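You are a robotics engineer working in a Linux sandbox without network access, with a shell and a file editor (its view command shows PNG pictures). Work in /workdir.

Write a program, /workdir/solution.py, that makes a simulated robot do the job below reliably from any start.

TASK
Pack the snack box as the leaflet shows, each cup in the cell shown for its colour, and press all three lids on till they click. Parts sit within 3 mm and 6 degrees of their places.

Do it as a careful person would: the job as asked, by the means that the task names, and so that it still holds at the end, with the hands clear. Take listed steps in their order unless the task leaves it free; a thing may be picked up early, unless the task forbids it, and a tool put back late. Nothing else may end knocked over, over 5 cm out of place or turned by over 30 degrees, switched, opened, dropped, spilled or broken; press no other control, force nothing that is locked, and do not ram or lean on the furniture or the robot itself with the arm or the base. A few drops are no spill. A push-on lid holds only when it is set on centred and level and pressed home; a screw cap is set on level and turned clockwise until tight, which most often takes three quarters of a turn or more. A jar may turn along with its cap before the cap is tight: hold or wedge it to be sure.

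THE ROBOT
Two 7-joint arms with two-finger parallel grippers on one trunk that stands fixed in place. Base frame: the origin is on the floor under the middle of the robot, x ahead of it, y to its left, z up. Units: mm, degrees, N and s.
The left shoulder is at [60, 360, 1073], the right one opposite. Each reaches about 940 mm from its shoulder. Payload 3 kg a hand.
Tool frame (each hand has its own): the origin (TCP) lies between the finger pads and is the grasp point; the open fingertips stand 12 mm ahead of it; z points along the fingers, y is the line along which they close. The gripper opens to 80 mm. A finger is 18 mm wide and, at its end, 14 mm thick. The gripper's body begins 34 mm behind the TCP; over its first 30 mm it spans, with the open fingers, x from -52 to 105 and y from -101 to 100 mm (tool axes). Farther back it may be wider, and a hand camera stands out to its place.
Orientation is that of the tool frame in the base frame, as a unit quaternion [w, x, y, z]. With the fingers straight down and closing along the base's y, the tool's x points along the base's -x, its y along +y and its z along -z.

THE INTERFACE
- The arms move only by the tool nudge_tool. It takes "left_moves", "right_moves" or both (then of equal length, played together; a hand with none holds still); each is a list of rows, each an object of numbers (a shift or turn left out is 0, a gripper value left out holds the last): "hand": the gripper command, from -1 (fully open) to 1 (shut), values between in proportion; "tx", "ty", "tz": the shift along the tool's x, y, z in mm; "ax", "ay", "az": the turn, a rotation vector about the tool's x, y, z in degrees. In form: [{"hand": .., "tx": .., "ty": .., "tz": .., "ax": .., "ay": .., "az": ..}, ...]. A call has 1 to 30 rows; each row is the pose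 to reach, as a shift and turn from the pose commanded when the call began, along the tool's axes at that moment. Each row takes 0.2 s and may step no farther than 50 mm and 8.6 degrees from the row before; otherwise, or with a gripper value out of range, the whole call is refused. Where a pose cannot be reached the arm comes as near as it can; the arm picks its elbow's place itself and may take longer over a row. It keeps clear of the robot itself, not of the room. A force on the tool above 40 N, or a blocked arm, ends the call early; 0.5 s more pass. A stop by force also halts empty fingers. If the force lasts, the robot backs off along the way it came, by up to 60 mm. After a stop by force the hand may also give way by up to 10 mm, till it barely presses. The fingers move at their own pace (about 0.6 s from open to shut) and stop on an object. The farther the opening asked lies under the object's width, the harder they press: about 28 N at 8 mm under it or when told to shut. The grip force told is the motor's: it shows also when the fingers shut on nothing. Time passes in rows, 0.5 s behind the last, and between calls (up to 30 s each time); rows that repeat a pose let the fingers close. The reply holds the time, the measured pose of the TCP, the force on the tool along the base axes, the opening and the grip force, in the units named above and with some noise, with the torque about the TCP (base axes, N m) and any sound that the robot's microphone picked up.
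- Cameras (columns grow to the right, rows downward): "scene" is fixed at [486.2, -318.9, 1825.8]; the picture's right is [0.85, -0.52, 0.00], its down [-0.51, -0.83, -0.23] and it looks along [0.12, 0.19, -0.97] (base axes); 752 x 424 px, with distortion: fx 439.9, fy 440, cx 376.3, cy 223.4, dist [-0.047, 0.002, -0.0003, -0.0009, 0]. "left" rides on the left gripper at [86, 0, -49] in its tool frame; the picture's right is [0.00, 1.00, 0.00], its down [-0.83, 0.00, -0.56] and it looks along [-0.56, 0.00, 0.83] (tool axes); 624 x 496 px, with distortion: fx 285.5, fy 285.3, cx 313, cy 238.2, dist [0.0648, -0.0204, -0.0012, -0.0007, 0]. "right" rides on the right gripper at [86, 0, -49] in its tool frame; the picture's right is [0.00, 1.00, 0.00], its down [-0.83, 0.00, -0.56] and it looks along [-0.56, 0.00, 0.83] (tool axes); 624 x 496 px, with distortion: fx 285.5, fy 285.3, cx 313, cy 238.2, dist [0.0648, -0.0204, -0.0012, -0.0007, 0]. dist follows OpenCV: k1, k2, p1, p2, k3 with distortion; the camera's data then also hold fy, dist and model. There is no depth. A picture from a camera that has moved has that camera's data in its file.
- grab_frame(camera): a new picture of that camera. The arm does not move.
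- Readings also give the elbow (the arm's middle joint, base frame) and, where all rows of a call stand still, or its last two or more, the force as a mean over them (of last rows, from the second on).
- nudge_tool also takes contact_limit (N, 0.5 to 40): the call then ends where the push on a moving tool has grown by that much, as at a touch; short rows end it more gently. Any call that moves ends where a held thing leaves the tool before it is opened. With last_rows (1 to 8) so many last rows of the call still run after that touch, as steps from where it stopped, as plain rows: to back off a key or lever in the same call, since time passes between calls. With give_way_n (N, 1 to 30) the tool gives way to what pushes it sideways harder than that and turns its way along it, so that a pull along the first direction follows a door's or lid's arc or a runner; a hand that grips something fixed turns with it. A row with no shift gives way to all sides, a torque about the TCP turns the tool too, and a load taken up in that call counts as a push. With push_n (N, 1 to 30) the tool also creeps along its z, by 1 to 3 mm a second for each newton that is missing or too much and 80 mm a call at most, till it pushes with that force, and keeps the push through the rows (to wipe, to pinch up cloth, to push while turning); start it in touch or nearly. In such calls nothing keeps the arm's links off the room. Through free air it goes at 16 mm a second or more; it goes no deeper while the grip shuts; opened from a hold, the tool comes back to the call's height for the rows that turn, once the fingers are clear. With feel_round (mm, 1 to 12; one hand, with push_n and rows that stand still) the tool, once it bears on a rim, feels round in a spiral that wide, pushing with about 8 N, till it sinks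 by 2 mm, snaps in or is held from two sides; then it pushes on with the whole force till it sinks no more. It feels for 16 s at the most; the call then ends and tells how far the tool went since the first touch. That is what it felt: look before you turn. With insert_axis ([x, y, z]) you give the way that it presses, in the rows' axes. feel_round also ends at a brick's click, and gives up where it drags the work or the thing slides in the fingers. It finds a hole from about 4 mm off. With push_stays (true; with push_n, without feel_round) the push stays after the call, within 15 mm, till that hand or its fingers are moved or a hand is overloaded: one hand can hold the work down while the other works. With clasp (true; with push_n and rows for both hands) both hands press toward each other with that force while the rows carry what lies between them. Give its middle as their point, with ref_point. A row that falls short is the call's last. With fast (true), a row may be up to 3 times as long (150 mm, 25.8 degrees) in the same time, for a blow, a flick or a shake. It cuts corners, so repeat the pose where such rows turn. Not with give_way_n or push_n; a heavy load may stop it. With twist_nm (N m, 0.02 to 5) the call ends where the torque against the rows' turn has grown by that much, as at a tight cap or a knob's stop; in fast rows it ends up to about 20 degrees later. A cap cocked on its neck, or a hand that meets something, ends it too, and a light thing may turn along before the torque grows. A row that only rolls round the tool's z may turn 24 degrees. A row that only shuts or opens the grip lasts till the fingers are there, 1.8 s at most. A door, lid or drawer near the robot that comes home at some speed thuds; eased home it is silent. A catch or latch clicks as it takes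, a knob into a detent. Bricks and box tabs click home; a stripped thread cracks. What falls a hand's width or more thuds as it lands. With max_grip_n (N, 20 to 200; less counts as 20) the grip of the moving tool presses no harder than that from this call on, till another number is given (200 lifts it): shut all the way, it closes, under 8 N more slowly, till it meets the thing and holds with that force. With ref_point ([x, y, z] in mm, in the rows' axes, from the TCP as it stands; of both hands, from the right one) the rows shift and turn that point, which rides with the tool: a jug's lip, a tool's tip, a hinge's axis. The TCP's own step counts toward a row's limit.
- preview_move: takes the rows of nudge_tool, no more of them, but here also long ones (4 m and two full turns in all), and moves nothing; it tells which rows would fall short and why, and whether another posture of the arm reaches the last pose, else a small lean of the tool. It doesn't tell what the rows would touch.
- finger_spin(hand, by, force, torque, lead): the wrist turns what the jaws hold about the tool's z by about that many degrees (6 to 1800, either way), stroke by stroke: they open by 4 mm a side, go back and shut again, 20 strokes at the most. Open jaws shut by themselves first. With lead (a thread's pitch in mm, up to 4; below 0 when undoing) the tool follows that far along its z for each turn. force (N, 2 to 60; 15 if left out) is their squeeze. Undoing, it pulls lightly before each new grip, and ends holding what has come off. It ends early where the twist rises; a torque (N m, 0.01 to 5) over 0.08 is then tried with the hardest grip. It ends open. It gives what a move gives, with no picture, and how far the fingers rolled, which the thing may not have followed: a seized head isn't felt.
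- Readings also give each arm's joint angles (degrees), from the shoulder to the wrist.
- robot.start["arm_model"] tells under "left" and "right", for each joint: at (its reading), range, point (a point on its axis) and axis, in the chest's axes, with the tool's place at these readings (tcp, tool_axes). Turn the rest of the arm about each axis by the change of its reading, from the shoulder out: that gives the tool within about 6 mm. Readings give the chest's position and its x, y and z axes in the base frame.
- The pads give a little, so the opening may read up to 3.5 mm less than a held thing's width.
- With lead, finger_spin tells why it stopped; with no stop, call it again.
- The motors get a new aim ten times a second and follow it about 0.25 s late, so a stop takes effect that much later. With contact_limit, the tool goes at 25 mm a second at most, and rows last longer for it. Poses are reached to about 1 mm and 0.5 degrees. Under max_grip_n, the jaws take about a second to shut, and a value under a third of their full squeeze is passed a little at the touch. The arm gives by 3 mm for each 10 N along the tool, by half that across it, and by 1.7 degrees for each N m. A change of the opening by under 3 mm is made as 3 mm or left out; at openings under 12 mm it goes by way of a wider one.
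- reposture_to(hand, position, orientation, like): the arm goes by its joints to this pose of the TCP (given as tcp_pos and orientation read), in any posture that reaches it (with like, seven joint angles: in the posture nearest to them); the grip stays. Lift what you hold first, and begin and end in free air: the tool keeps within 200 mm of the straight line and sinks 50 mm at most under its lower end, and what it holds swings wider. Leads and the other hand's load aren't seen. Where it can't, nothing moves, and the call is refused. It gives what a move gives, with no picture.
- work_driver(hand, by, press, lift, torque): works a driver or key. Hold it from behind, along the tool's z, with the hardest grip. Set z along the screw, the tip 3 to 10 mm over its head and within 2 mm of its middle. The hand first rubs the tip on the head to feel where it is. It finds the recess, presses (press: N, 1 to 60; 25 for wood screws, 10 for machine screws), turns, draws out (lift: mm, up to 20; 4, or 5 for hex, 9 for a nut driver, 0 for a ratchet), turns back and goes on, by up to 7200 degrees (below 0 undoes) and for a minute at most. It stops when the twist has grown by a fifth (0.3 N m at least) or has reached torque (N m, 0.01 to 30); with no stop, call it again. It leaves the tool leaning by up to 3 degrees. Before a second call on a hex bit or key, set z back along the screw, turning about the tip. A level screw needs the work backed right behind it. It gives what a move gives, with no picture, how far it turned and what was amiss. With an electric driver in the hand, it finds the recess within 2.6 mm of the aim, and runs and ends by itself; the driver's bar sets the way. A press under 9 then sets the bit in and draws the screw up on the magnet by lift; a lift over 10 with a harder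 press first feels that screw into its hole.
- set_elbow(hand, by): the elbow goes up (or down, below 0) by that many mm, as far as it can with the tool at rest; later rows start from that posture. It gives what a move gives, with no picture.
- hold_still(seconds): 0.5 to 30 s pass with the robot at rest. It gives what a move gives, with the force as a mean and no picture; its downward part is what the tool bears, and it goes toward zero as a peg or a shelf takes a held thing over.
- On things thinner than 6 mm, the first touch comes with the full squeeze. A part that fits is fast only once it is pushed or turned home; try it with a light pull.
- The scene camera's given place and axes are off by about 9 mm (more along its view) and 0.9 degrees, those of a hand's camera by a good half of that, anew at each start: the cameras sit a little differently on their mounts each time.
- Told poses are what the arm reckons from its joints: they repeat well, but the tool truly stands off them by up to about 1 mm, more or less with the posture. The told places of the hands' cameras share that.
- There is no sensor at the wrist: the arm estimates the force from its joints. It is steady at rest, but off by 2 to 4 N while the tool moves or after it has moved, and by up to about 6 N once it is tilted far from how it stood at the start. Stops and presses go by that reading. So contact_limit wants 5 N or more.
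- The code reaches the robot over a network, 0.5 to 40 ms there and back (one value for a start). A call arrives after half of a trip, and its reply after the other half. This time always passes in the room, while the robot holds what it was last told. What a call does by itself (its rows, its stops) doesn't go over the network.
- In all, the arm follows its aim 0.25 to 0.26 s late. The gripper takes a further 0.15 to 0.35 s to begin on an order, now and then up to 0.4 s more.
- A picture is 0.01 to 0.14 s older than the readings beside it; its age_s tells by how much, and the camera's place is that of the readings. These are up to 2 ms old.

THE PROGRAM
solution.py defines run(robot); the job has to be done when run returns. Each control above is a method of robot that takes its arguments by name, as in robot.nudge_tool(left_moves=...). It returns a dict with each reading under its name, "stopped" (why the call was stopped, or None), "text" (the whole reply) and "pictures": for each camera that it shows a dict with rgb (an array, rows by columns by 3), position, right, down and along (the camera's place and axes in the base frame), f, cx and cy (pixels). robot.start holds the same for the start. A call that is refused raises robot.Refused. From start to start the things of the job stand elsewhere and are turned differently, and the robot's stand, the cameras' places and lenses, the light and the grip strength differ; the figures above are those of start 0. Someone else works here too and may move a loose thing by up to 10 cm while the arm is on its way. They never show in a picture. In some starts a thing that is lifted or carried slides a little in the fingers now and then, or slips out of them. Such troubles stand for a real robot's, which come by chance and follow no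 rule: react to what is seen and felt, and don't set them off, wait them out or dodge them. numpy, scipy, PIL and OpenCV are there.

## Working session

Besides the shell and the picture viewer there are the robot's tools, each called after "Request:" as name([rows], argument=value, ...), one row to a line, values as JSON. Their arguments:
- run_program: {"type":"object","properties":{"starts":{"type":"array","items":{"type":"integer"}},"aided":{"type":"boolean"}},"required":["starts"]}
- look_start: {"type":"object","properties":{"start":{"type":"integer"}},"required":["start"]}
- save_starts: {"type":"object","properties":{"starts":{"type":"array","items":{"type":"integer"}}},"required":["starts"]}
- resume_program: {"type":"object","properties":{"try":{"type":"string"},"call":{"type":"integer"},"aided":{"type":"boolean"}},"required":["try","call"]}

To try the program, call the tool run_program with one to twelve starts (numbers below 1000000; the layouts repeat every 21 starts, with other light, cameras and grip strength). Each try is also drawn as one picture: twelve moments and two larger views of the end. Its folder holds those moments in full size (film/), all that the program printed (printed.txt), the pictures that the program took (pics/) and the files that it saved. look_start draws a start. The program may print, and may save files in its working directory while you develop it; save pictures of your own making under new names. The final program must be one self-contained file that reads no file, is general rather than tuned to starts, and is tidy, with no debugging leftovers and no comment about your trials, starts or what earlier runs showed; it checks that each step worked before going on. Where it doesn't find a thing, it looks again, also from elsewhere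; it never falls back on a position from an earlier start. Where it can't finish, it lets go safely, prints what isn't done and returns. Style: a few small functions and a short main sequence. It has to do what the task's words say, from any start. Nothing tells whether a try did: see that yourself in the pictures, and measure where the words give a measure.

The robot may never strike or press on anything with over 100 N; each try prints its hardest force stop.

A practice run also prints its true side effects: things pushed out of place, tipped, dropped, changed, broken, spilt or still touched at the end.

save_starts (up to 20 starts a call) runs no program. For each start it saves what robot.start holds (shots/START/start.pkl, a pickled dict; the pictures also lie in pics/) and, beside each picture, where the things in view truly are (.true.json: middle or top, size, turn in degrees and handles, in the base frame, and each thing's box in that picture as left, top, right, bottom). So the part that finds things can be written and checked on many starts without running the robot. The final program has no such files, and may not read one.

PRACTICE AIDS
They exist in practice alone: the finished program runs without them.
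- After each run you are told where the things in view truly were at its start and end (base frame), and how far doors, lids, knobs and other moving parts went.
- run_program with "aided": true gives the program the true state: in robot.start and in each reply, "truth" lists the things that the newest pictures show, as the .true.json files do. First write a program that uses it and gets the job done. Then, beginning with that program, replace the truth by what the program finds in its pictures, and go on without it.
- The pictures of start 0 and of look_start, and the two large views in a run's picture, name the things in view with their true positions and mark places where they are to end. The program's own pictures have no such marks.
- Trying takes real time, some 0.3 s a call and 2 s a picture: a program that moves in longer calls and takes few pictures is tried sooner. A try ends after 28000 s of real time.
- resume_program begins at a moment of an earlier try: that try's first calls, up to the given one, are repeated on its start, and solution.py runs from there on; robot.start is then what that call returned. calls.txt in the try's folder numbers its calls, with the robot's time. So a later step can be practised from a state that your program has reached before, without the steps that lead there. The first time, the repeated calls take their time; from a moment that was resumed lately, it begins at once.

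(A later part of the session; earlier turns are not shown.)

```bash
cd /workdir && cat src/4_table.py src/5_grasp.py
```

```text
# ---------------------------------------------------------------- the table

class Bench:
    """Both arms and what they have found out about the table."""

    def __init__(self, robot):
        self.left, self.right = self.arms = Arm(robot, "left"), Arm(robot, "right")
        self.box, self.place, self.looker, self.last_seen, self.shaken = None, None, None, None, False
        self.loose, self.packed, self.tried, self.dragged, self.ledges = [], [], [], [], []

    def home(self, arm):
        """A pose out of the other arm's way, with the box in view."""
        x, y = (620, 0) if self.box is None else self.box[:2, 3]
        return down((max(540, x - 60), y + 20 + 350 * arm.sign, TABLE + 230), -90 * arm.sign, -12)

    def other(self, arm):
        return self.left if arm is self.right else self.right

    def use(self, arm):
        """Take the other arm out of this one's way."""
        other = self.other(arm)
        if gap(self.home(other), other.pose) > 30:
            other.travel(self.home(other))
        return arm

    def arm_for(self, point):
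        return self.use(self.left if point[1] > self.box[1, 3] else self.right)

    def filled(self):
        return any(step.kind.round for step in self.packed)

    def things(self):
        return [(BOX, self.box)] + self.loose + [(step.kind, self.box @ step.slot) for step in self.packed]

    def obstacles(self):
        return np.vstack([apply(T, edges(kind.body)) for kind, T in self.things()] + self.ledges)


def box_shift(bench, view, least=.5):
    """Where the picture shows the box, if that is close to where it stood."""
    T = fit(BOX, bench.box, [view], (3, 3, 0, 0, 0, 1), (8, 5, 3, 2, 2))
    note("box", BOX, T, [view], bench.box)
    return T if view.arm.calibrated and support(view, BOX, T) > least else None


def find_box(bench, arm):
    """Look for the box where it was last seen, then from farther away."""
    spots = [(650, 0, 380), (520, 0, 380), (780, 0, 380), (650, 150 * arm.sign, 380)]
    if bench.box is not None:
        spots.insert(0, (*bench.box[:2, 3], 230))
    for x, y, distance in spots:
        view = arm.look_from(arm.vantage(np.array([x, y, TABLE + 40]), distance))
        T = None if bench.box is None else box_shift(bench, view)
        for T in [T] if T is not None else [T for _, T in detect(BOX, [view], (x, y), 350, TABLE)]:
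            ahead = -90 if bench.box is None else heading(bench.box)
            bench.box = flat(*T[:2, 3], TABLE, heading(T) + 180 * (abs(wrap(heading(T) - ahead)) > 90))
            bench.looker = arm
            note("found", BOX, bench.box, [view])
            return view
    raise Lost("the box is not to be seen")


def calibrate(bench, arm):
    """Find how the camera sits on the hand from several views of the box."""
    told = arm.mount
    for _ in range(3):
        find_box(bench, bench.use(arm))
        middle = apply(bench.box, (0, 0, 40))
        aside = apply(flat(0, 0, 0, arm.bearing(middle)), (0, 100, 0))
        views = [arm.look_from(arm.vantage(middle + side * aside, distance, [turn], slant))
                 for turn, slant, distance, side in (
                     (60, 20, 210, 0), (0, 34, 300, 0), (0, 20, 250, 1), (0, 20, 250, -1),
                     (0, 4, 190, 0), (-60, 20, 210, 0), (-120, 14, 230, 0), (-170, 20, 210, 0))]
        box, arm.mount = align(
            BOX, views, lambda x: (bench.box @ flat(*x[:2], 0, x[2]), told @ pose(x[3:6], x[6:])),
            (15, 15, 3, 6, 6, 12, 1, 1, 1), (30, 20, 12, 8, 5, 3, 2, 2))
        note("calib", BOX, box, views)
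        if min(support(view, BOX, box) for view in views) > .6:
            bench.box, arm.calibrated = box, True
            return
        arm.mount = told
    raise Lost(f"the {arm.side} camera's pictures of the box do not agree")


def survey(bench, arm, middle):
    """Pictures of this arm's side of the table."""
    bench.use(arm)
    return [arm.look_from(arm.vantage(np.array([middle[0] + x, middle[1] + y * arm.sign, TABLE]), 330, [0]))
            for x, y in ((-80, 220), (-60, 340), (120, 340), (100, 220))]


def take_stock(bench, views, middle):
    """Note the loose parts in both arms' pictures: the surest ones, and no more than the job takes."""
    wanted = [step.kind for step in STEPS]
    found = [(share, kind, T) for arm in bench.arms for kind in dict.fromkeys(wanted)
             for share, T in detect(kind, views[arm], middle + (30, 290 * arm.sign), 380, TABLE + TRAY)
             if on_table(views[arm], T)]
    for _, kind, T in sorted(found, key=lambda item: -item[0]):
        if kind in wanted and not any(covers(*thing, centre(kind, T), 5) for thing in bench.things()):
            wanted.remove(kind)
            bench.loose.append((kind, T))
    note("loose", [(k.name, desc(T)) for k, T in bench.loose])


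def set_bounds(bench, views):
    """Tell the arms where the parts end, and across what width the leaflet stands behind them."""
    x, y, _ = np.transpose([T[:3, 3] for _, T in bench.things()])
    far = max(*x, x[0] + 110) + 60
    strip = table_grid((far + 440, y[0]), 420, 10, TABLE)[:, :12]
    bare = np.nan_to_num([view.overhead("wood", strip) for view in views]).max(0) > .5
    covered = [y[0], *strip[bare.mean(1) < .75, 0, 1]]
    for arm in bench.arms:
        arm.far, arm.leaflet, arm.wall = far, (min(covered), max(covered)), min(y) - 110


def on_table(views, T, margin=-20):
    """Whether a pose lies that far within the table's top as the pictures show it."""
    grid = table_grid(T[:2, 3], 300, 10, TABLE)
    wood = np.nan_to_num([view.overhead("wood", grid) for view in views]).mean(0) > .3
    hull = cv2.convexHull(grid[wood][:, :2].astype(np.float32)) if wood.sum() > 2 else None
    return hull is not None and cv2.pointPolygonTest(hull, tuple(T[:2, 3]), True) > margin


# ---------------------------------------------------------------- making the box reachable

def overreach(bench, box):
    """How far the box's cells lie beyond the reach of upright hands."""
    cells = apply(box, list(product((-67, 67), (-34, 34), [0])))
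    return max(0, max(norm((cells - arm.shoulder)[:, :2], axis=1).max() for arm in bench.arms) - 775)


def crowding(box, points):
    """How much room is missing for a hand between the box and these points."""
    return max(0, 70 - (abs(apply(inv(box), points)[:, :2]) - (107, 74)).max(1).min())


def free_place(bench, views, part=((0, 0, 0),), reach=1):
    """The nearest pose of the box on bare table and away from that part; reach is how much
    it counts that both arms get to all its cells."""
    grid = table_grid(bench.box[:2, 3], 450, 5, TABLE)
    seen = np.nan_to_num([view.overhead("wood", grid) for view in views]).max(0)
    under_box = np.all(abs(apply(inv(bench.box), grid)[..., :2]) < (122, 89), axis=2)
    taken = cv2.medianBlur(((seen < .5) & ~under_box).astype(np.float32), 3)
    foot = np.array(list(product(np.linspace(-116, 116, 30), np.linspace(-83, 83, 22), [0])))

    def cost(step):
        stages = [pose((step[0] * share, step[1] * share, 0)) @ bench.box @ flat(0, 0, 0, step[2] * share)
                  for share in (.5, 1)]
        blocked = sum(sample(taken, (apply(T, foot) - grid[0, 0])[None, :, :2] / 5).sum() for T in stages)
        return (reach * overreach(bench, stages[1]) + .6 * crowding(stages[1], part) + 1.5 * blocked
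                + .15 * norm(step[:2]) + .4 * abs(step[2]))

    x, y, turn = min(product(range(-250, 60, 10), range(-120, 121, 10), (-24, -12, 0, 12, 24)), key=cost)
    return pose((x, y, 0)) @ bench.box @ flat(0, 0, 0, turn)


def bring_box(bench, goal):
    """Slide the box to a pose, holding it by its wall."""
    holds = [down((x, y, BOX.tips + 12), yaw + flip) for flip in (0, 180)
             for x, y, yaw in ((0, 67.5, 0), (0, -67.5, 0), (100.5, 30, 90), (-100.5, -30, 90),
                               (100.5, -30, 90), (-100.5, 30, 90))]

    def cost(choice):
        arm, grasp = choice
        return sum(10 * arm.strain(raised(T @ grasp, 30)) + abs(arm.twist(T @ grasp)) / 30
                   + (T @ grasp)[0, 3] / 30 + abs(grasp[0, 3]) / 30 for T in (bench.box, goal))

    arm, grasp = min(product(bench.arms, holds), key=cost)
    find_box(bench, bench.use(arm))
    arm.travel(raised(bench.box @ grasp, 30))
    arm.grip(34)
    if not arm.move(bench.box @ grasp, 6, contact_limit=7):
        arm.grip(0)
        arm.move(raised(goal @ grasp, .5), 10, contact_limit=12)
        bench.box = flat(*(arm.pose @ inv(grasp))[:2, 3], TABLE, heading(arm.pose @ inv(grasp)))
        arm.grip(24)
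    arm.move(raised(arm.aim, 40))
    find_box(bench, arm)


def keep_in_reach(bench):
    """Slide the box to its working place, as long as no cups keep the fingers off its wall."""
    for _ in range(3):
        if not bench.filled() and overreach(bench, bench.box) - overreach(bench, bench.place) > 12:
            bring_box(bench, bench.place)


def prepare(bench):
    """Find the box and the parts, bring the box within reach and calibrate the cameras on it."""
    first = find_box(bench, bench.use(bench.left))
    middle = bench.box[:2, 3]
    views = {arm: survey(bench, arm, middle) for arm in bench.arms}
    all_views = [first] + views[bench.left] + views[bench.right]
    bench.place = free_place(bench, all_views)
    note("bring", desc(bench.box), overreach(bench, bench.box), desc(bench.place), overreach(bench, bench.place))
    keep_in_reach(bench)
    for arm in bench.arms:
        calibrate(bench, arm)
    take_stock(bench, views, middle)
    set_bounds(bench, all_views)

# ---------------------------------------------------------------- choosing a hold

HOPELESS = 200  # no hold is tried that costs more


def edges(pieces):
    """Points along the rims and sides of prisms."""
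    points = []
    for piece in pieces:
        rings = piece.reshape(2, -1, 3)
        for a, b in zip(rings.swapaxes(0, 1), np.roll(rings, 1, axis=1).swapaxes(0, 1)):
            rims = np.linspace(a, b, 1 + int(norm(a[1] - b[1]) / 4), endpoint=False)
            points.append(np.linspace(rims[:, 0], rims[:, 1], 3).reshape(-1, 3))
    return np.vstack(points)


def ledges(view, kind, T):
    """Points on the trays round a part that has come to lie on the bare table."""
    corners, grid = apply(T, np.vstack(kind.body)), table_grid(T[:2, 3], 240, 3, TABLE + TRAY)
    if corners[:, 2].min() > TABLE + TRAY / 2:
        return []
    bare = np.nan_to_num([view.overhead(colour, grid) for colour in ("wood", "white", kind.colour)], nan=1).max(0)
    tray = cv2.medianBlur((bare < .3).astype(np.uint8), 3)
    cv2.fillConvexPoly(tray, cv2.convexHull(np.int32((corners - grid[0, 0])[:, :2] / 3 + .5)), 0)
    inner = cv2.erode(tray, np.ones((3, 3)))
    inner[::4, ::4] = 0
    return [grid[tray > inner]]


def clearance(hand, opening, obstacles):
    """The hand's least distance from the obstacles on its way in, negative where it hits one."""
    points = apply(inv(hand), obstacles[norm(obstacles - hand[:3, 3], axis=1) < 160])
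    return min(np.maximum(piece.min(0) - (0, 0, 50) - points, points - piece.max(0)).max(1).min(initial=50)
               for piece in hand_pieces(opening))


def awkwardness(bench, arm, hand, opening, obstacles):
    """What speaks against bringing the fingers to this pose, an earlier failure there included."""
    hub, axis, _ = arm.wrist(hand)
    offsets = obstacles - arm.shoulder - hub
    along = offsets @ axis
    wrist = np.maximum(norm(offsets - np.outer(along, axis), axis=1) - 60, abs(along - 37) - 100).min()
    body = apply(hand, PALM)[:, 2].min() - TABLE - TRAY
    room = min(wrist, body, clearance(hand, opening, obstacles))
    unlike = [norm(hand[:3, 3] - T[:3, 3]) + 40 * norm(np.cross(hand[:3, 1], T[:3, 1])) for T in bench.tried]
    return (4 * arm.strain(hand) + 15 * max(0, norm(hub) - SPAN - 8) + abs(arm.twist(hand)) / 90
            + 3 * max(0, 6 - room) + 20 * max(0, 2 - room) + sum(max(0, 50 - 2 * distance) for distance in unlike))


def hold(kind, pitch=0, aside=0):
    """The hand's pose on a part that it holds from above."""
    return down((-aside, 0, kind.tips + overhang(pitch)), 0, pitch)


def overhang(pitch):
    """How far the fingertips of a pitched hand reach below its grasp point."""
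    return 12 * np.cos(np.radians(pitch)) + 9 * abs(np.sin(np.radians(pitch)))


def plan_drop(arm, kind, held, place):
    """What the best turn of the part in its place costs, and that turn."""
    def cost(turn):
        hand = place @ turn @ inv(held)
        return 3 * arm.strain(hand) + abs(wrap(heading(hand) - arm.bearing(hand[:3, 3]))) / 30

    best = min((flat(0, 0, 0, turn) for turn in ((45, 135, 225, 315) if kind.round else (0, 180))), key=cost)
    return cost(best), best


def top_holds(bench, arm, step, asides=(0,)):
    """Holds from above, each with what it costs to set the part down with it."""
    kind = step.kind
    holds = [(hold(kind, pitch, aside), .3 * pitch + abs(aside) / 4)
             for pitch in range(0, 45 if kind.round else 25, 5) for aside in asides]
    return [(grasp, cost + plan_drop(arm, kind, inv(grasp), bench.box @ step.slot)[0]) for grasp, cost in holds]


def plan_grasp(bench, arm, step, T):
    """The best hold from above: its cost, the part's pose turned to suit it, and the hand's pose on that."""
    kind, obstacles = step.kind, bench.obstacles()

    def cost(choice):
        turn, (grasp, drop) = choice
        hand = T @ flat(0, 0, 0, turn) @ grasp
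        return (awkwardness(bench, arm, hand, kind.width + 16, obstacles) + drop
                + 15 * abs(hand[2, 1]) + 15 * max(0, -hand[2, 0]))

    choice = min(product(range(0, 360, 10 if kind.round else 180), top_holds(bench, arm, step)), key=cost)
    note("grasp", choice[0], round(np.degrees(np.arcsin(choice[1][0][2, 0]))), round(cost(choice)))
    return cost(choice), T @ flat(0, 0, 0, choice[0]), choice[1][0]


def holds_on(kind, T):
    """Poses and widths at which a hand can close on a part: a fallen cup is taken near its foot,
    a lying divider by its long edges, and a leaning one is pinched at its top."""
    if kind is DIP_LID and fallen(kind, T):
        return holds_on(kind, T @ kind.inverted)
    if not fallen(kind, T):
        return [(T @ flat(0, 0, 0, turn) @ hold(kind, pitch), kind.width)
                for turn in range(0, 360, 20 if kind.round else 180) for pitch in (0, 20)]
    ways = list(product((0, 180), (0, 15, 30)))
    if kind.round and tilt(T) > 150:
        return [(down(apply(T, (0, 0, 6)), yaw, pitch), 47) for yaw in range(0, 360, 20) for pitch in (0, 15)]
    if kind.round:
        return [(down(apply(T, (0, 0, 14)), azimuth(T[:3, 2]) + flip, pitch), 48) for flip, pitch in ways]
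    holds = []
    for (flip, pitch), x in product(ways, (-56, -40, 40, 56) + ((-85, 85) if kind is LONG else (-20, 20))):
        low, high = sorted(apply(T, [(x, 0, 0), (x, 0, kind.height)]), key=lambda end: end[2])
        if high[2] - low[2] < 21:
            tips, width = (*(low + high)[:2] / 2, low[2] - 4.5), norm((high - low)[:2])
        else:
            tips, width = high + (low - high) * 4.5 / (high - low)[2] - (0, 0, 4.5), kind.width
        holds.append((raised(down(tips, azimuth(T[:3, 0]) + flip, pitch), overhang(pitch)), width))
    return holds


def pinches(kind, T):
    """Holds on a cup that lies in a cell, across it or from end to end, with the fingertips just over the rim."""
    return [(down((*apply(T, (0, 0, z))[:2], TABLE + RIM + 12.8), azimuth(T[:3, 2]) + turn + flip), width, extra)
            for z, turn, width, extra in ((36, 0, 50, 35), (22, 90, 44, 55)) for flip in (0, 180)
            if kind in CUPS and 40 < tilt(T) < 150 and -14 < centre(kind, T)[2] - TABLE - RIM < 8]


def easiest_hold(bench, arm, kind, T, obstacles):
    """Its cost, the hand's pose and the width."""
    holds = [(*choice, 0) for choice in holds_on(kind, T)] + pinches(kind, T)
    return min(((awkwardness(bench, arm, hand, width + 14, obstacles) + extra, hand, width)
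                for hand, width, extra in holds), key=lambda choice: choice[0])


def plan_drag(bench, arm, kind, T, view):
    """What it costs to draw a part to where it can be held, the shut hand's pose on it, and the shift."""
    obstacles, middle, points = bench.obstacles(), centre(kind, T), apply(T, edges(kind.body))
    frame = flat(*middle[:2], TABLE + 4, azimuth(T[:3, 2]) + 90 if fallen(kind, T) else heading(T))
    rest = frame @ (kind.inverted if tilt(T) > 150 else kind.lying) if fallen(kind, T) else frame
    half, lowest = abs(apply(inv(frame), points)[:, :2]).max(0), points[:, 2].min()
    asides = ([frame[:3, 0] * half[0] * part for part in (0, .5, -.5)] if kind in DIVIDERS
              else [unit((arm.shoulder - middle) * (1, 1, 0)) * by for by in {0, 20 * (kind is DIP_LID)}])
    touches = [(backed(down(middle + aside, heading(frame) + yaw, pitch), 12), norm(aside) / 2 + pitch / 5)
               for aside, yaw, pitch in product(asides, range(0, 360, 30), (0, 20, 35))]
    touches = sorted(touches, key=lambda touch: awkwardness(bench, arm, touch[0], 0, obstacles) + touch[1])[:6]
    higher = obstacles[abs(obstacles[:, 2] - lowest - 20) < 17]

    def overlap(shift):
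        return (half - abs(apply(inv(frame), higher - shift)[:, :2])).min(1).max(initial=0)

    def plan(shift, then):
        stages = np.vstack([np.linspace(0, shift, 9), np.linspace(shift, shift + then, 4)])
        efforts = [sum(awkwardness(bench, arm, pose(shift * part) @ hand, 0, obstacles) for part in (0, 1)) + extra
                   for hand, extra in touches]
        stuck = [unit(shift) @ unit(way) for start, way in bench.dragged if norm(start - middle) < 12]
        ends = [pose(shift * part + then) @ rest for part in (.6, 1)]  # the part may lag behind the fingers
        cost = (sum(easiest_hold(bench, arm, kind, end, obstacles)[0] for end in ends) / 2 + min(efforts)
                + 4 * sum(max(0, overlap(stage) - overlap(0)) for stage in stages)
                + norm(shift) / 5 + norm(then) / 2 + 100 * np.sum(np.clip(stuck, 0, 1) ** 3))
        return cost, touches[np.argmin(efforts)][0], shift

    ways = [(apply(flat(0, 0, 0, yaw), (length, 0, 0)), np.zeros(3))
            for yaw in range(0, 360, 24) for length in (35, 60, 90)]
    if kind in DIVIDERS:  # out of a gap lengthwise, to be drawn sideways after that
        ways += [(frame[:3, 0] * x, frame[:3, 1] * y) for x in (-130, -90, -50, 50, 90, 130) for y in (-35, 35)]
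    return min((plan(*way) for way in ways if on_table([view], pose(middle + sum(way)), 25)),
               key=lambda plan: plan[0], default=(np.inf, None, None))


def meetings(bench, giver, side, grasp):
    """Poses of a part in the air at which the two holds lean apart, each toward its own arm."""
    across = unit(grasp[:3, 2] - side[:3, 2]) * giver.sign
    up = (side[:3, 0] + grasp[:3, 0]) / 20 - grasp[:3, 2] - side[:3, 2]
    up = unit(up - across * (across @ up))
    turn = np.eye(4)
    turn[:3, :3] = np.cross(across, up), across, up
    return [flat(x, bench.box[1, 3] + y * giver.sign, TABLE + 190, yaw) @ pose(turn=(0, lean, 0)) @ turn
            for x, y, yaw, lean in product((560, 620), (0, 110), (-30, 0, 30), (0, 20))]


def plan_handover(bench, giver, step, T):
    """The best handover: its cost, the first hold and its width, the second hold and its turn, where they meet."""
    kind, taker, obstacles = step.kind, bench.other(giver), bench.obstacles()
    holds = top_holds(bench, taker, step, [0] + [18, -18] * (kind in DIVIDERS) + [35, -35] * (kind is SHORT))
    sides = [(awkwardness(bench, giver, hand, width + 14, obstacles), inv(T) @ hand, width)
             for hand, width in holds_on(kind, T) if width > 10]
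    pairs = []
    for first, side, width in sorted(sides, key=lambda item: item[0])[:20]:
        fingers = apply(side, edges(hand_pieces(width + 16)))
        turns = azimuth(side[:3, 1]) + np.arange(0, 360, 90) if kind.round else (0, 180)
        for (grasp, drop), turn in product(holds, [flat(0, 0, 0, turn) for turn in turns]):
            room = clearance(turn @ grasp, kind.width + 16, fingers)
            if room > 3:
                pairs.append((first + drop + max(0, 10 - room) + 10 * abs(side[2, 2]), side, width, grasp, turn))
    plans = [(cost + 4 * giver.strain(at @ side) + 4 * taker.strain(at @ turn @ grasp)
              + taker.strain(backed(at @ turn @ grasp, 110)), side, width, grasp, turn, at)
             for cost, side, width, grasp, turn in sorted(pairs, key=lambda pair: pair[0])[:80]
             for at in meetings(bench, giver, side, turn @ grasp)]

    def with_carry(plan):
        cost, side, *_, at = plan
        return cost + max(map(giver.strain, giver.path(raised(T @ side, 110), at @ side, 100)))

    return min(sorted(plans, key=lambda plan: plan[0])[:300], key=with_carry, default=[np.inf])
```

```bash
cd /workdir && cat pr.sh; grep -n "TEST drop hummus" runs/039_start5/printed.txt; sh pr.sh 039_start5 400 | grep -A60 "TEST drop hummus" | cut -c1-220
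```

```text
# printed log after the preparation, without the box checks
grep -v '^ *$' runs/$1/printed.txt | awk 'f; /\] loose/{n++; if(n==1)f=1}' | grep -v -E " (box|found) box " | sed -E 's/ +/ /g; s/short divider/short/; s/long divider/long/; s/cooling block/block/; s/true-est/e/' | cut -c1-${2:-190}
117:TEST drop hummus pot [  9.1 -27.8  -0. ]
TEST drop hummus pot [ 9.1 -27.8 -0. ]
hummus pot: TEST
[356] n78 search hummus pot (665.2,18.2,740.0) y-0.0 t0.0 sup [0.02, 0.07, 0.06] | e [-1.2 19.8 24. ] y-67.0 t0
[356] n79 stray hummus pot (778.7,-174.9,747.5) y-141.5 t0.0 sup [1.0, 1.0, 1.0] | e [-0.7 0.9 0.5] y-68.0 t0
[363] n82 locate hummus pot (778.4,-173.8,750.0) y-141.5 t0.0 sup [1.0] off [-0.4 -1. 2.5 -0. -0. 0. ] | e [-0.4 -0.2 -2. ] y-68.0 t0
[363] grasp 200 0 0
[363] plan 0.0
[365] n83 pick hummus pot (778.0,-173.1,748.0) y58.5 t0.0 sup [1.0, 1.0] | e [-0. -0.9 -0. ] y-68.0 t0
 [374] right t633.1 {'contact_limit': 7} [657.7, 46.5, 853.1] F [-0.6, -0.6, -1.9] open 50.1 28.1 stopped in row 4 (right hand) TOUCH
[375] short by True [ -0.9 -0.6 -43.1 0. -0.4 0.1]
 [377] right t636.3 {'contact_limit': 7} [655.0, 47.1, 853.1] F [-2.6, -1.9, -1.2] open 50.1 28.2 stopped in row 4 (right hand) TOUCH
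[378] short by True [ 0.6 0.5 -43.1 -0. 0.1 0.2]
 [380] right t639.6 {'contact_limit': 7} [657.8, 45.6, 853.1] F [-0.6, -1.9, -0.2] open 50.1 28.2 stopped in row 4 (right hand) TOUCH
[381] short by True [ -0.4 -0.2 -43.1 0. -0. 0.2]
 [383] right t642.8 {'contact_limit': 7} [657.6, 47.9, 853.3] F [-0.7, -1.6, -0.6] open 50.1 28.1 stopped in row 4 (right hand) TOUCH
[384] short by True [ 0.2 0.4 -43.3 0. -0. -0.3]
 [386] right t645.9 {'contact_limit': 7} [655.9, 45.1, 853.0] F [-1.7, -0.3, 1.3] open 50.1 28.0 stopped in row 4 (right hand) TOUCH
[387] short by True [ -0.7 -0.4 -43. 0. -0. 0.2]
hummus pot: it does not go into its place
 [391] right t654.9 {'contact_limit': 7} [778.7, -173.2, 793.0] F [-0.6, -0.6, 0.8] open 50.1 28.5 stopped in row 13 (right hand) TOUCH
[404] n87 search hummus pot (778.7,-173.2,740.0) y-0.0 t0.0 sup [0.65, 0.62, 0.6] | e [ 0.3 -1.8 8. ] y-67.0 t0
[404] n88 stray hummus pot (778.0,-173.7,748.2) y-1.5 t0.0 sup [1.0, 1.0, 0.91] | e [ 1. -1.3 -0.2] y-67.0 t0
[406] n89 locate hummus pot (778.7,-174.4,749.9) y-1.5 t0.0 sup [1.0] off [ 0.7 -0.6 1.7 0. 0. 0. ] | e [ 0.3 -0.6 -1.9] y-67.0 t0
[406] grasp 60 0 0
[406] plan 0.0
[408] n90 pick hummus pot (778.2,-173.7,747.6) y58.5 t0.0 sup [1.0, 1.0] | e [ 0.8 -1.3 0.4] y-67.0 t0
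 [417] right t695.5 {'contact_limit': 7} [657.4, 46.8, 852.6] F [-0.7, -1.7, -2.6] open 50.1 27.0 stopped in row 5 (right hand) TOUCH
[418] short by True [ -0.6 -0.1 -42.6 -0.1 -0. 0.1]
 [420] right t698.7 {'contact_limit': 7} [656.1, 47.6, 852.6] F [-2.2, -3.2, 1.3] open 50.1 26.7 stopped in row 4 (right hand) TOUCH
[421] short by True [ -0.3 0.1 -42.6 -0.1 -0. 0.1]
 [423] right t702.0 {'contact_limit': 7} [658.3, 45.9, 852.5] F [0.3, -1.3, 0.0] open 50.1 27.1 stopped in row 5 (right hand) TOUCH
[424] short by True [ -0.6 -0.2 -42.5 0.2 -0.2 -0.2]
 [426] right t705.2 {'contact_limit': 7} [658.1, 47.7, 852.7] F [-0.6, -3.4, -0.9] open 50.1 27.0 stopped in row 4 (right hand) TOUCH
[427] short by True [ 0.2 0. -42.7 0.1 0.3 -0.2]
 [429] right t708.5 {'contact_limit': 7} [656.3, 45.2, 852.4] F [-1.5, -0.2, -0.2] open 50.1 26.6 stopped in row 4 (right hand) TOUCH
[430] short by True [ -0.7 -0.5 -42.4 -0.3 -0.2 0.3]
hummus pot: it does not go into its place
 [434] right t717.5 {'contact_limit': 7} [778.2, -173.8, 792.8] F [-0.8, -0.8, -1.9] open 50.1 26.5 stopped in row 13 (right hand) TOUCH
[447] n94 search hummus pot (778.2,-173.8,740.0) y-0.0 t0.0 sup [0.68, 0.58, 0.57] | e [-0.2 -1.2 8. ] y-68.0 t0
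[447] n95 stray hummus pot (777.6,-174.0,748.3) y-0.3 t0.0 sup [1.0, 1.0, 0.93] | e [ 0.4 -1. -0.3] y-68.0 t0
[449] n96 locate hummus pot (779.0,-174.7,750.0) y-0.3 t0.0 sup [0.99] off [ 1.3 -0.7 1.7 0. 0. 0. ] | e [-1. -0.3 -2. ] y-68.0 t0
[449] grasp 60 0 0
[449] plan 0.0
[451] n97 pick hummus pot (778.2,-173.6,747.5) y59.7 t0.0 sup [0.95, 1.0] | e [-0.2 -1.4 0.5] y-68.0 t0
 [460] right t758.8 {'contact_limit': 7} [657.6, 46.9, 852.4] F [-0.3, -2.4, -2.7] open 50.2 26.9 stopped in row 5 (right hand) TOUCH
[461] short by True [ -0.9 -0.2 -42.4 0. -0. 0. ]
 [463] right t762.0 {'contact_limit': 7} [656.2, 47.0, 852.4] F [-1.8, -0.6, -1.6] open 50.2 27.1 stopped in row 4 (right hand) TOUCH
[464] short by True [ 0.1 -0.4 -42.4 -0. 0.1 0. ]
 [466] right t765.2 {'contact_limit': 7} [657.3, 46.0, 852.5] F [-0.3, -1.1, -2.3] open 50.2 27.6 stopped in row 4 (right hand) TOUCH
[467] short by True [ -0. 0.5 -42.5 0. -0. 0. ]
 [469] right t768.5 {'contact_limit': 7} [658.6, 47.9, 852.3] F [-2.7, -0.9, -0.6] open 50.2 27.1 stopped in row 4 (right hand) TOUCH
[470] short by True [ -0.3 -0.2 -42.3 0. -0.1 0.1]
 [472] right t771.8 {'contact_limit': 7} [655.2, 44.9, 852.3] F [0.1, -1.3, -0.8] open 50.2 27.7 stopped in row 5 (right hand) TOUCH
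[473] short by True [ 0.3 -0. -42.3 0.1 -0.1 0.1]
hummus pot: it does not go into its place
 [477] right t780.8 {'contact_limit': 7} [778.7, -173.7, 792.4] F [1.6, -1.6, -2.6] open 50.2 27.2 stopped in row 12 (right hand) TOUCH
[490] n101 search hummus pot (778.7,-173.7,740.0) y-0.0 t0.0 sup [0.66, 0.63, 0.6] | e [ 0.3 -1.3 8. ] y-67.0 t0
[490] n102 stray hummus pot (778.1,-174.1,747.8) y2.1 t0.0 sup [1.0, 1.0, 0.93] | e [ 0.9 -0.9 0.2] y-67.0 t0
[492] n103 locate hummus pot (778.9,-174.9,749.9) y2.1 t0.0 sup [1.0] off [ 0.8 -0.9 2.1 0. 0. -0. ] | e [ 0.1 -0.1 -1.9] y-67.0 t0
[492] grasp 60 0 0
[492] plan 0.0
```

```bash
cd /workdir && cat src/2_vision.py; cat t42.py; python3 t42.py 039_start5 78; grep -B8 -A4 "TEST drop hummus" runs/039_start5/printed.txt | cut -c1-200
```

```text
# ---------------------------------------------------------------- seeing

class View:
    """A hand camera picture, undistorted and white-balanced on the table, with the hand's pose for it."""

    def __init__(self, picture, arm):
        self.arm, self.hand = arm, arm.pose
        self.K = np.array([[picture["f"], 0, picture["cx"]],
                           [0, picture.get("fy", picture["f"]), picture["cy"]], [0, 0, 1]])
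        size = picture["rgb"].shape[1::-1]
        u, v = cv2.initUndistortRectifyMap(self.K, np.array(picture.get("dist", [0] * 5), float),
                                           None, self.K, size, cv2.CV_32FC1)
        rgb = cv2.remap(picture["rgb"].astype(np.float32) / 255, u, v, cv2.INTER_LINEAR)
        self.rgb, self.masks = cv2.GaussianBlur(rgb, (0, 0), .7), {}
        if arm.balance is None:
            wood = np.median(self.rgb[self.mask("wood") > .5], axis=0)
            arm.balance = np.clip(np.nan_to_num(WOOD * wood[1] / wood, nan=1), .85, 1.15).astype(np.float32)
        self.rgb, self.masks = self.rgb * arm.balance, {}
        self.open = ((u > 4) & (v > 4) & (u < size[0] - 5) & (v < size[1] - 5)).astype(np.float32)
        self.hide(hand_pieces(arm.opening)[:-2], self.hand, 8 if arm.calibrated else 40)

    def project(self, points, mount=None):
        camera = self.hand @ (self.arm.mount if mount is None else mount)
        rays = (points - camera[:3, 3]) @ camera[:3, :3] @ self.K.T
        return rays[..., :2] / np.maximum(rays[..., 2:], 1)

    def hide(self, pieces, T, margin=8):
        """Leave out what these pieces cover."""
        for piece in pieces:
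            if apply(inv(self.hand @ self.arm.mount) @ T, piece)[:, 2].max() > 0:
                hull = cv2.convexHull(np.clip(self.project(apply(T, piece)), -9e3, 9e3).astype(np.int32))
                cv2.fillConvexPoly(self.open, hull, 0)
                cv2.polylines(self.open, [hull], True, 0, margin)

    def mask(self, colour):
        """How well each pixel matches a colour, from 0 to 1."""
        if colour not in self.masks:
            hue, sat, value = cv2.split(cv2.cvtColor(self.rgb, cv2.COLOR_RGB2HSV))
            if colour == "white":
                fits = np.clip((self.paleness(value) - .5) / .4, 0, 1) * np.clip(3.5 - 10 * sat, 0, 1)
            else:
                middle, span, least = COLOURS[colour]
                fits = (np.clip(3 - 3 * abs(wrap(hue - middle)) / span, 0, 1)
                        * np.clip((sat - least) / .12 + .5, 0, 1))
            if colour == "blue":
                fits *= np.clip((self.paleness(value) - .2) / .25, 0, 1)
            self.masks[colour] = fits.astype(np.float32)
        return self.masks[colour]

    def paleness(self, value):
        """Each pixel's weakest channel against the brightness of the table."""
        wood = value[self.mask("wood") > .9]
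        return self.rgb.min(2) / np.median(wood if wood.size > 2000 else value)

    def overhead(self, colour, grid):
        """The colour's mask at these points of the room, NaN where they are not in sight."""
        pixels = self.project(grid)
        return np.where(sample(self.open, pixels) > .99, sample(self.mask(colour), pixels), np.nan)


def sample(image, pixels):
    return cv2.remap(image, np.clip(pixels, -9, 9e3).astype(np.float32), None, cv2.INTER_LINEAR)


def border(view, pieces, T, mount):
    """Points round the pieces' picture, their normals, and a pixel's distance outside it."""
    points, normals, lines = [], [], []
    for piece in pieces:
        pixels = np.clip(view.project(apply(T, piece), mount), -900, 1500)
        a = cv2.convexHull(pixels.astype(np.float32), returnPoints=False)[:, 0]
        b = np.roll(a, -1)
        length = norm(pixels[b] - pixels[a], axis=1) + 1e-9
        out = (pixels[b] - pixels[a])[:, ::-1] * [1, -1] / length[:, None]
        count = (length / 2.5 + .8).astype(int)
        side = np.repeat(range(len(a)), count)
        part = ((np.arange(len(side)) - (count.cumsum() - count)[side] + .5) / count[side])[:, None]
        points.append(piece[a[side]] * (1 - part) + piece[b[side]] * part)
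        normals.append(out[side])
        lines.append((out, (out * pixels[a]).sum(1)))

    def beyond(pixels):
        return np.min([(pixels @ out.T - offset).max(1) for out, offset in lines], axis=0)

    points, normals = np.vstack(points), np.vstack(normals)
    outer = beyond(view.project(apply(T, points), mount)) > -.1
    return points[outer], normals[outer], beyond


def outline(view, kind, T, reach=0, mount=None):
    """Points where the part's colour may end: its silhouette and, as shaded sides lose their
    colour, the edge of its top. Sides too narrow to tell the two apart are left out."""
    points, normals, beyond = border(view, kind.pieces, T, mount)
    outer = np.ones(len(points), bool)
    pixels = view.project(apply(T, points), mount)
    keep = points[:, 2] > 20  # the box's foot is lost in its shadow
    if kind is not BOX:
        rings = [piece.reshape(2, -1, 3)[int(T[2, 2] > -.7)] for piece in kind.pieces]
        top, top_normals, beyond_top = border(view, rings, T, mount)
        top_pixels = view.project(apply(T, top), mount)
        side = np.r_[beyond_top(pixels), -beyond(top_pixels)]
        points, normals = np.vstack([points, top]), np.vstack([normals, top_normals])
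        pixels, outer = np.vstack([pixels, top_pixels]), np.r_[outer, np.zeros(len(top), bool)]
        keep = (side > reach + 2) | outer & ((side < .7) | (reach == 0))
    if len(pixels):
        keep = keep & (sample(view.open, pixels[None])[0] > .99)
    return points[keep], pixels[keep], normals[keep], outer[keep]


def edge_offsets(view, colour, pixels, normals, reach):
    """How far out along each normal the colour ends; NaN where no such edge is near."""
    steps = np.arange(-reach - 3, reach + 3.1, .5)
    line = pixels[:, None] + steps[:, None] * normals[:, None]
    rgb, inside = sample(view.rgb, line), sample(view.mask(colour), line)
    own = (rgb * inside[..., None] ** 2).sum((0, 1)) + 1e-6
    own, ground = own / norm(own), rgb[:, 12:] / (norm(rgb[:, 12:], axis=2, keepdims=True) + 1e-6)
    apart = own - (.6 if colour == "white" else .97) * (ground @ own)[..., None] * ground
    change = ((rgb[:, 4:-8] - rgb[:, 8:-4]) * apart).sum(2).clip(0)
    ends = np.maximum(inside[:, :-12], inside[:, 3:-9]) - np.minimum(inside[:, 12:], inside[:, 9:-3])
    ends *= sample(view.open, line)[:, 6:-6]
    steps, rows = steps[6:-6], np.arange(len(pixels))
    best = np.argmax(change * ends * np.exp(-.5 * (steps / reach) ** 2), axis=1).clip(1, len(steps) - 2)
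    before, peak, after = (change[rows, best + k] for k in (-1, 0, 1))
    finer = np.clip((before - after) / np.minimum(2 * (before - 2 * peak + after), -1e-6), -1, 1)
    return np.where((ends[rows, best] > .25) & (peak > .004), steps[best] + finer / 2, np.nan)


def match(view, kind, T, reach, mount=None):
    """Outline points, their normals and the edge pixels found for them."""
    points, pixels, normals, _ = outline(view, kind, T, reach, mount)
    if not len(points):
        return points, normals, pixels
    offsets = edge_offsets(view, kind.colour, pixels, normals, reach)
    found = np.isfinite(offsets)
    return points[found], normals[found], (pixels + offsets[:, None] * normals)[found]


def evidence(view, kind, T):
    """How many outline points the picture bears out, and how many it should."""
    _, pixels, normals, outer = outline(view, kind, T)
    if outer.sum() < 20:
        return 0, 1
    return min(outer.sum(), np.sum(abs(edge_offsets(view, kind.colour, pixels, normals, 3)) < 2)), outer.sum()


def support(view, kind, T):
    return np.divide(*evidence(view, kind, T))


def align(kind, views, model, spread, reaches):
    """Parameters that put the outline on the edges; model maps them to (pose, camera mount)."""
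    x, spread = np.zeros(len(spread)), np.array(spread, float) + 1e-4
    for reach in reaches:
        T, mount = model(x)
        matches = [match(view, kind, T, reach, mount) for view in views]

        def misfit(x):
            T, mount = model(x)
            return np.concatenate([((view.project(apply(T, points), mount) - edges) * normals).sum(1)
                                   for view, (points, normals, edges) in zip(views, matches)])

        r = misfit(x)
        J = np.array([(misfit(x + step) - r) * 100 for step in np.eye(len(x)) / 100]).T
        move = np.zeros(len(x))
        for scale in (reach, reach / 2, reach / 3, reach / 3):
            weighted = J.T * .4 / (1 + ((r + J @ move) / scale) ** 2)
            move = -np.linalg.solve(weighted @ J + np.diag(spread ** -2), weighted @ r + x / spread ** 2)
        x = x + move
    return model(x)


def fit(kind, T, views, spread, reaches=(8, 5, 3, 2), about=None):
    """Refine a part's pose; spread is its freedom in shift and turn, in the frame about."""
    about = T if about is None else about
    rest = inv(about) @ T
    return align(kind, views, lambda x: (about @ pose(x[:3], x[3:]) @ rest, None), spread, reaches)[0]


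def levelled(kind, T):
    """The pose without such leans as are too slight to be told from none."""
    turn = np.degrees(np.cross(np.eye(3)[abs(T[2, :3]).argmax()], T[2, :3])) * np.sign(max(T[2, :3], key=abs))
    slight = 8 if T[2, 2] < -.9 else 2 if fallen(kind, T) else (10, 3, 3) if kind in DIVIDERS else 4
    return T @ kind.middle @ pose(turn=np.where(abs(turn) < slight, turn, 0)) @ inv(kind.middle)


def slid_along(kind, T, views):
    """Move a divider's pose along its length to where it covers the most white."""
    half, shifts = kind.pieces[0][:, 0].max(), np.arange(-64, 65)
    x, z = np.meshgrid(np.arange(-half - 64, half + 65), np.linspace(.8, 1, 5) * kind.height)
    white = np.nansum([view.overhead("white", apply(T, np.dstack([x, 0 * x, z]))) - .15 for view in views], (0, 1))
    score = np.convolve(white, np.ones(int(2 * half) + 1), "valid") - .15 * len(views) * abs(shifts)
    return T @ pose((shifts[score.argmax()], 0, 0))


def settle(kind, T, views, lean=10):
    """Refine the pose of a loose part; lean is how far the tilt of a tilted one may be off."""
    if kind is BOX:
        return fit(kind, T, views, (20, 20, .3 if views[0].arm.calibrated else 15, 0, 0, 10), (16, 16, 8, 5, 3, 2))
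    if tilt(T) < 4:
        lean = 1 if kind in DIVIDERS or kind is LID else 10
    spread = (10, 10, lean / 2, lean, lean, 0 if kind.round else 8)
    T = fit(kind, T, views, spread, (10, 8, 5, 3, 2), T @ kind.middle if kind.round else pose(centre(kind, T)))
    if kind in DIVIDERS and not fallen(kind, T):
        T = slid_along(kind, T, views)
        T = fit(kind, T, views, spread, (5, 3, 2), pose(centre(kind, T)))
    spread = (5, 5, lean / 4, 0, 0, 0 if kind.round else 3)
    return fit(kind, levelled(kind, T), views, spread, (5, 3, 2), pose(centre(kind, T)))


def stencil(kind, T, cell):
    """Weights that respond to the border of a part seen from above."""
    pieces = [apply(T, piece)[:, :2] for piece in kind.pieces]
    half = int((norm(np.vstack(pieces), axis=1).max() + 7) / cell)
    top = np.zeros((2 * half + 1,) * 2, np.uint8)
    for piece in pieces:
        cv2.fillConvexPoly(top, cv2.convexHull(((piece / cell + half) * 16).astype(np.int32)), 1, shift=4)
    band = cv2.getStructuringElement(cv2.MORPH_ELLIPSE, (7, 7))
    inner, outer = top - cv2.erode(top, band), cv2.dilate(top, band) - top
    return (inner / inner.sum() - outer / outer.sum()).astype(np.float32)


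def table_grid(middle, radius, cell, z):
    x, y = np.meshgrid(*(np.arange(m - radius, m + radius, cell) for m in middle[:2]))
    return np.dstack([x, y, np.full(x.shape, z)])


def candidates(kind, views, middle, radius, rest):
    """Rough poses at which the pictures suggest a part that rests like that."""
    cell, standing = 3 if kind is BOX else 1.5, tilt(rest) < 45
    grid = table_grid(middle, radius, cell, apply(rest, (0, 0, kind.height))[2])
    seen = np.array([view.overhead(kind.colour, grid) for view in views])
    top = (np.nansum(seen, 0) / np.isfinite(seen).sum(0).clip(1)).astype(np.float32)
    yaws = [0] if kind.round and standing else np.arange(-90, 90, 2 if kind.width < 5 and standing else 6)
    scores = np.array([cv2.filter2D(top, -1, stencil(kind, flat(0, 0, 0, yaw) @ rest, cell)) for yaw in yaws])
    score = scores.max(0)
    for _ in range(8):
        at = np.unravel_index(score.argmax(), score.shape)
        if score[at] < .15:
            break
        yield flat(*grid[at][:2], 0, yaws[scores[:, at[0], at[1]].argmax()]) @ rest
        score[norm(grid - grid[at], axis=2) < 25] = 0


def belief(kind, T, views):
    shares = [support(view, kind, T) for view in views if in_sight(view, kind, T)] or [0]
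    return np.mean(shares) / 2 + max(shares) / 2


def detect(kind, views, middle, radius, foot):
    """Poses at which the pictures show a part standing at about that height, each with its belief."""
    poses = [settle(kind, T, views) for T in candidates(kind, views, middle, radius, flat(0, 0, foot))]
    found = [(belief(kind, T, views), T) for T in poses if kind is BOX or abs(T[2, 3] - foot) < 14]
    return sorted([item for item in found if item[0] > .62], key=lambda item: -item[0])


def stray_poses(kind, views, middle, radius):
    """Poses that a part may have come to: standing or lying, on the table or on other things."""
    leaning = [pose(turn=(lean, 0, 0)) for lean in (-40, 40) if kind in DIVIDERS]
    for rest, ground in product([np.eye(4)] + [kind.lying] * (kind not in LIDS) + leaning, (4, 30, 56)):
        turns = [0] if kind not in CUPS else [0, 180] if tilt(rest) < 45 else [0, 90, 180, 270]
        for T, turn in product(candidates(kind, views, middle, radius, raised(rest, TABLE + ground)), turns):
            T = T @ kind.middle @ pose(turn=(0, turn, 0))
            yield settle(kind, fit(kind, T @ inv(kind.middle), views, [15] * 6, (20, 14, 10, 6, 4), T), views)


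def hollow(view, T):
    """Whether a picture looks into a dip lid, whose shaded inside shows as a ring within its rim."""
    angle, radius = np.meshgrid(np.radians(range(0, 360, 10)), np.arange(10, 28.6, .5))
    face = np.dstack([radius * np.cos(angle), radius * np.sin(angle), np.full(radius.shape, 11.5)])
    rays = sample(view.rgb.min(2), view.project(apply(T, face)))
    dips = np.minimum(np.maximum.accumulate(rays), np.maximum.accumulate(rays[::-1])[::-1]) - rays
    return np.percentile(dips.max(0), 70) > .17 * np.median(rays)


def right_way_up(kind, T, views):
    """Of the two poses with this outline, the upright one, unless a dip lid shows its inside or
    a fallen divider has its notches on the other edge."""
    def filled(T):
        return np.nansum([view.overhead("white", apply(T, [kind.notches])) for view in views])

    both = sorted([T, T @ kind.inverted], key=tilt)
    if kind is DIP_LID:
        rings = [hollow(view, both[0]) for view in views if in_sight(view, kind, T)]
        return both[int(2 * sum(rings) > len(rings))]
    return T if kind in CUPS else min(both, key=filled if fallen(kind, T) else tilt)


def in_sight(view, kind, T):
    corners = view.project(apply(T, np.vstack(kind.pieces)))
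    return sample(view.open, corners[None]).mean() > .45


def covers(kind, T, point, margin=15):
    """Whether a point lies in the part or just beside it."""
    half = (*np.vstack(kind.pieces).max(0)[:2], kind.height / 2)
    return np.all(abs(apply(inv(T @ kind.middle), point)) < np.add(half, margin))
from lg import *
from PIL import Image
run=sys.argv[1]; start,LOG,NOTES=load(run)
ims=[]
for n in map(int,sys.argv[2:]):
    what,name,T,vs=NOTES[n]
    for (i,hand,mount,g) in vs[:3]:
        v=mkview(i,hand,mount,g)
        ims.append(u8(draw(v,KINDS[name],T)*1.2))
while len(ims)%3: ims.append(0*ims[0])
im=np.vstack([np.hstack(ims[k:k+3]) for k in range(0,len(ims),3)])
Image.fromarray(im).resize((1650,im.shape[0]*1650//im.shape[1])).save('tmp/out.png')
[328] n70 box box (656.4,11.9,740.0) y-1.2 t0.0 sup [0.94] off [-0.1  0.2  0.   0.   0.   0.1] | true-est [-0.4  0.1 -0. ] y179.0 t0
[328] n71 after cucumber cup (723.1,44.4,764.5) y-1.2 t0.0 sup [1.0] off [-0.2  0.5  0.5 -0.   0.  -0. ] | true-est [-0.1 -0.4 -0.5] y-165.0 t0
[333] n72 box box (655.2,12.8,740.0) y-1.0 t0.0 sup [0.96] off [-1.1  0.9 -0.  -0.   0.   0.1] | true-est [ 0.8 -0.8  0. ] y179.0 t0
[333] n73 found box (655.2,12.8,740.0) y-1.0 t0.0 sup [0.96] | true-est [ 0.8 -0.8  0. ] y179.0 t0
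[335] n74 locate hummus pot (784.4,-346.8,750.1) y0.0 t0.0 sup [1.0] off [-0.  -0.9  2.9  0.   0.   0. ] | true-est [-0.4 -0.2 -2.1] y-90.0 t0
[335] grasp 50 0 0
[335] plan 0.0
[337] n75 pick hummus pot (783.8,-345.7,748.0) y50.0 t0.0 sup [0.99, 0.98] | true-est [ 0.2 -1.3 -0. ] y-90.0 t0
TEST drop hummus pot [  9.1 -27.8  -0. ]
hummus pot: TEST
[349] n76 box box (656.1,11.7,740.0) y-1.3 t0.0 sup [0.9] off [ 0.9 -1.1 -0.   0.   0.  -0.3] | true-est [-0.1  0.3  0. ] y179.0 t0
[349] n77 found box (656.1,11.7,740.0) y-1.3 t0.0 sup [0.9] | true-est [-0.1  0.3  0. ] y179.0 t0
[356] n78 search hummus pot (665.2,18.2,740.0) y-0.0 t0.0 sup [0.02, 0.07, 0.06] | true-est [-1.2 19.8 24. ] y-67.0 t0
```

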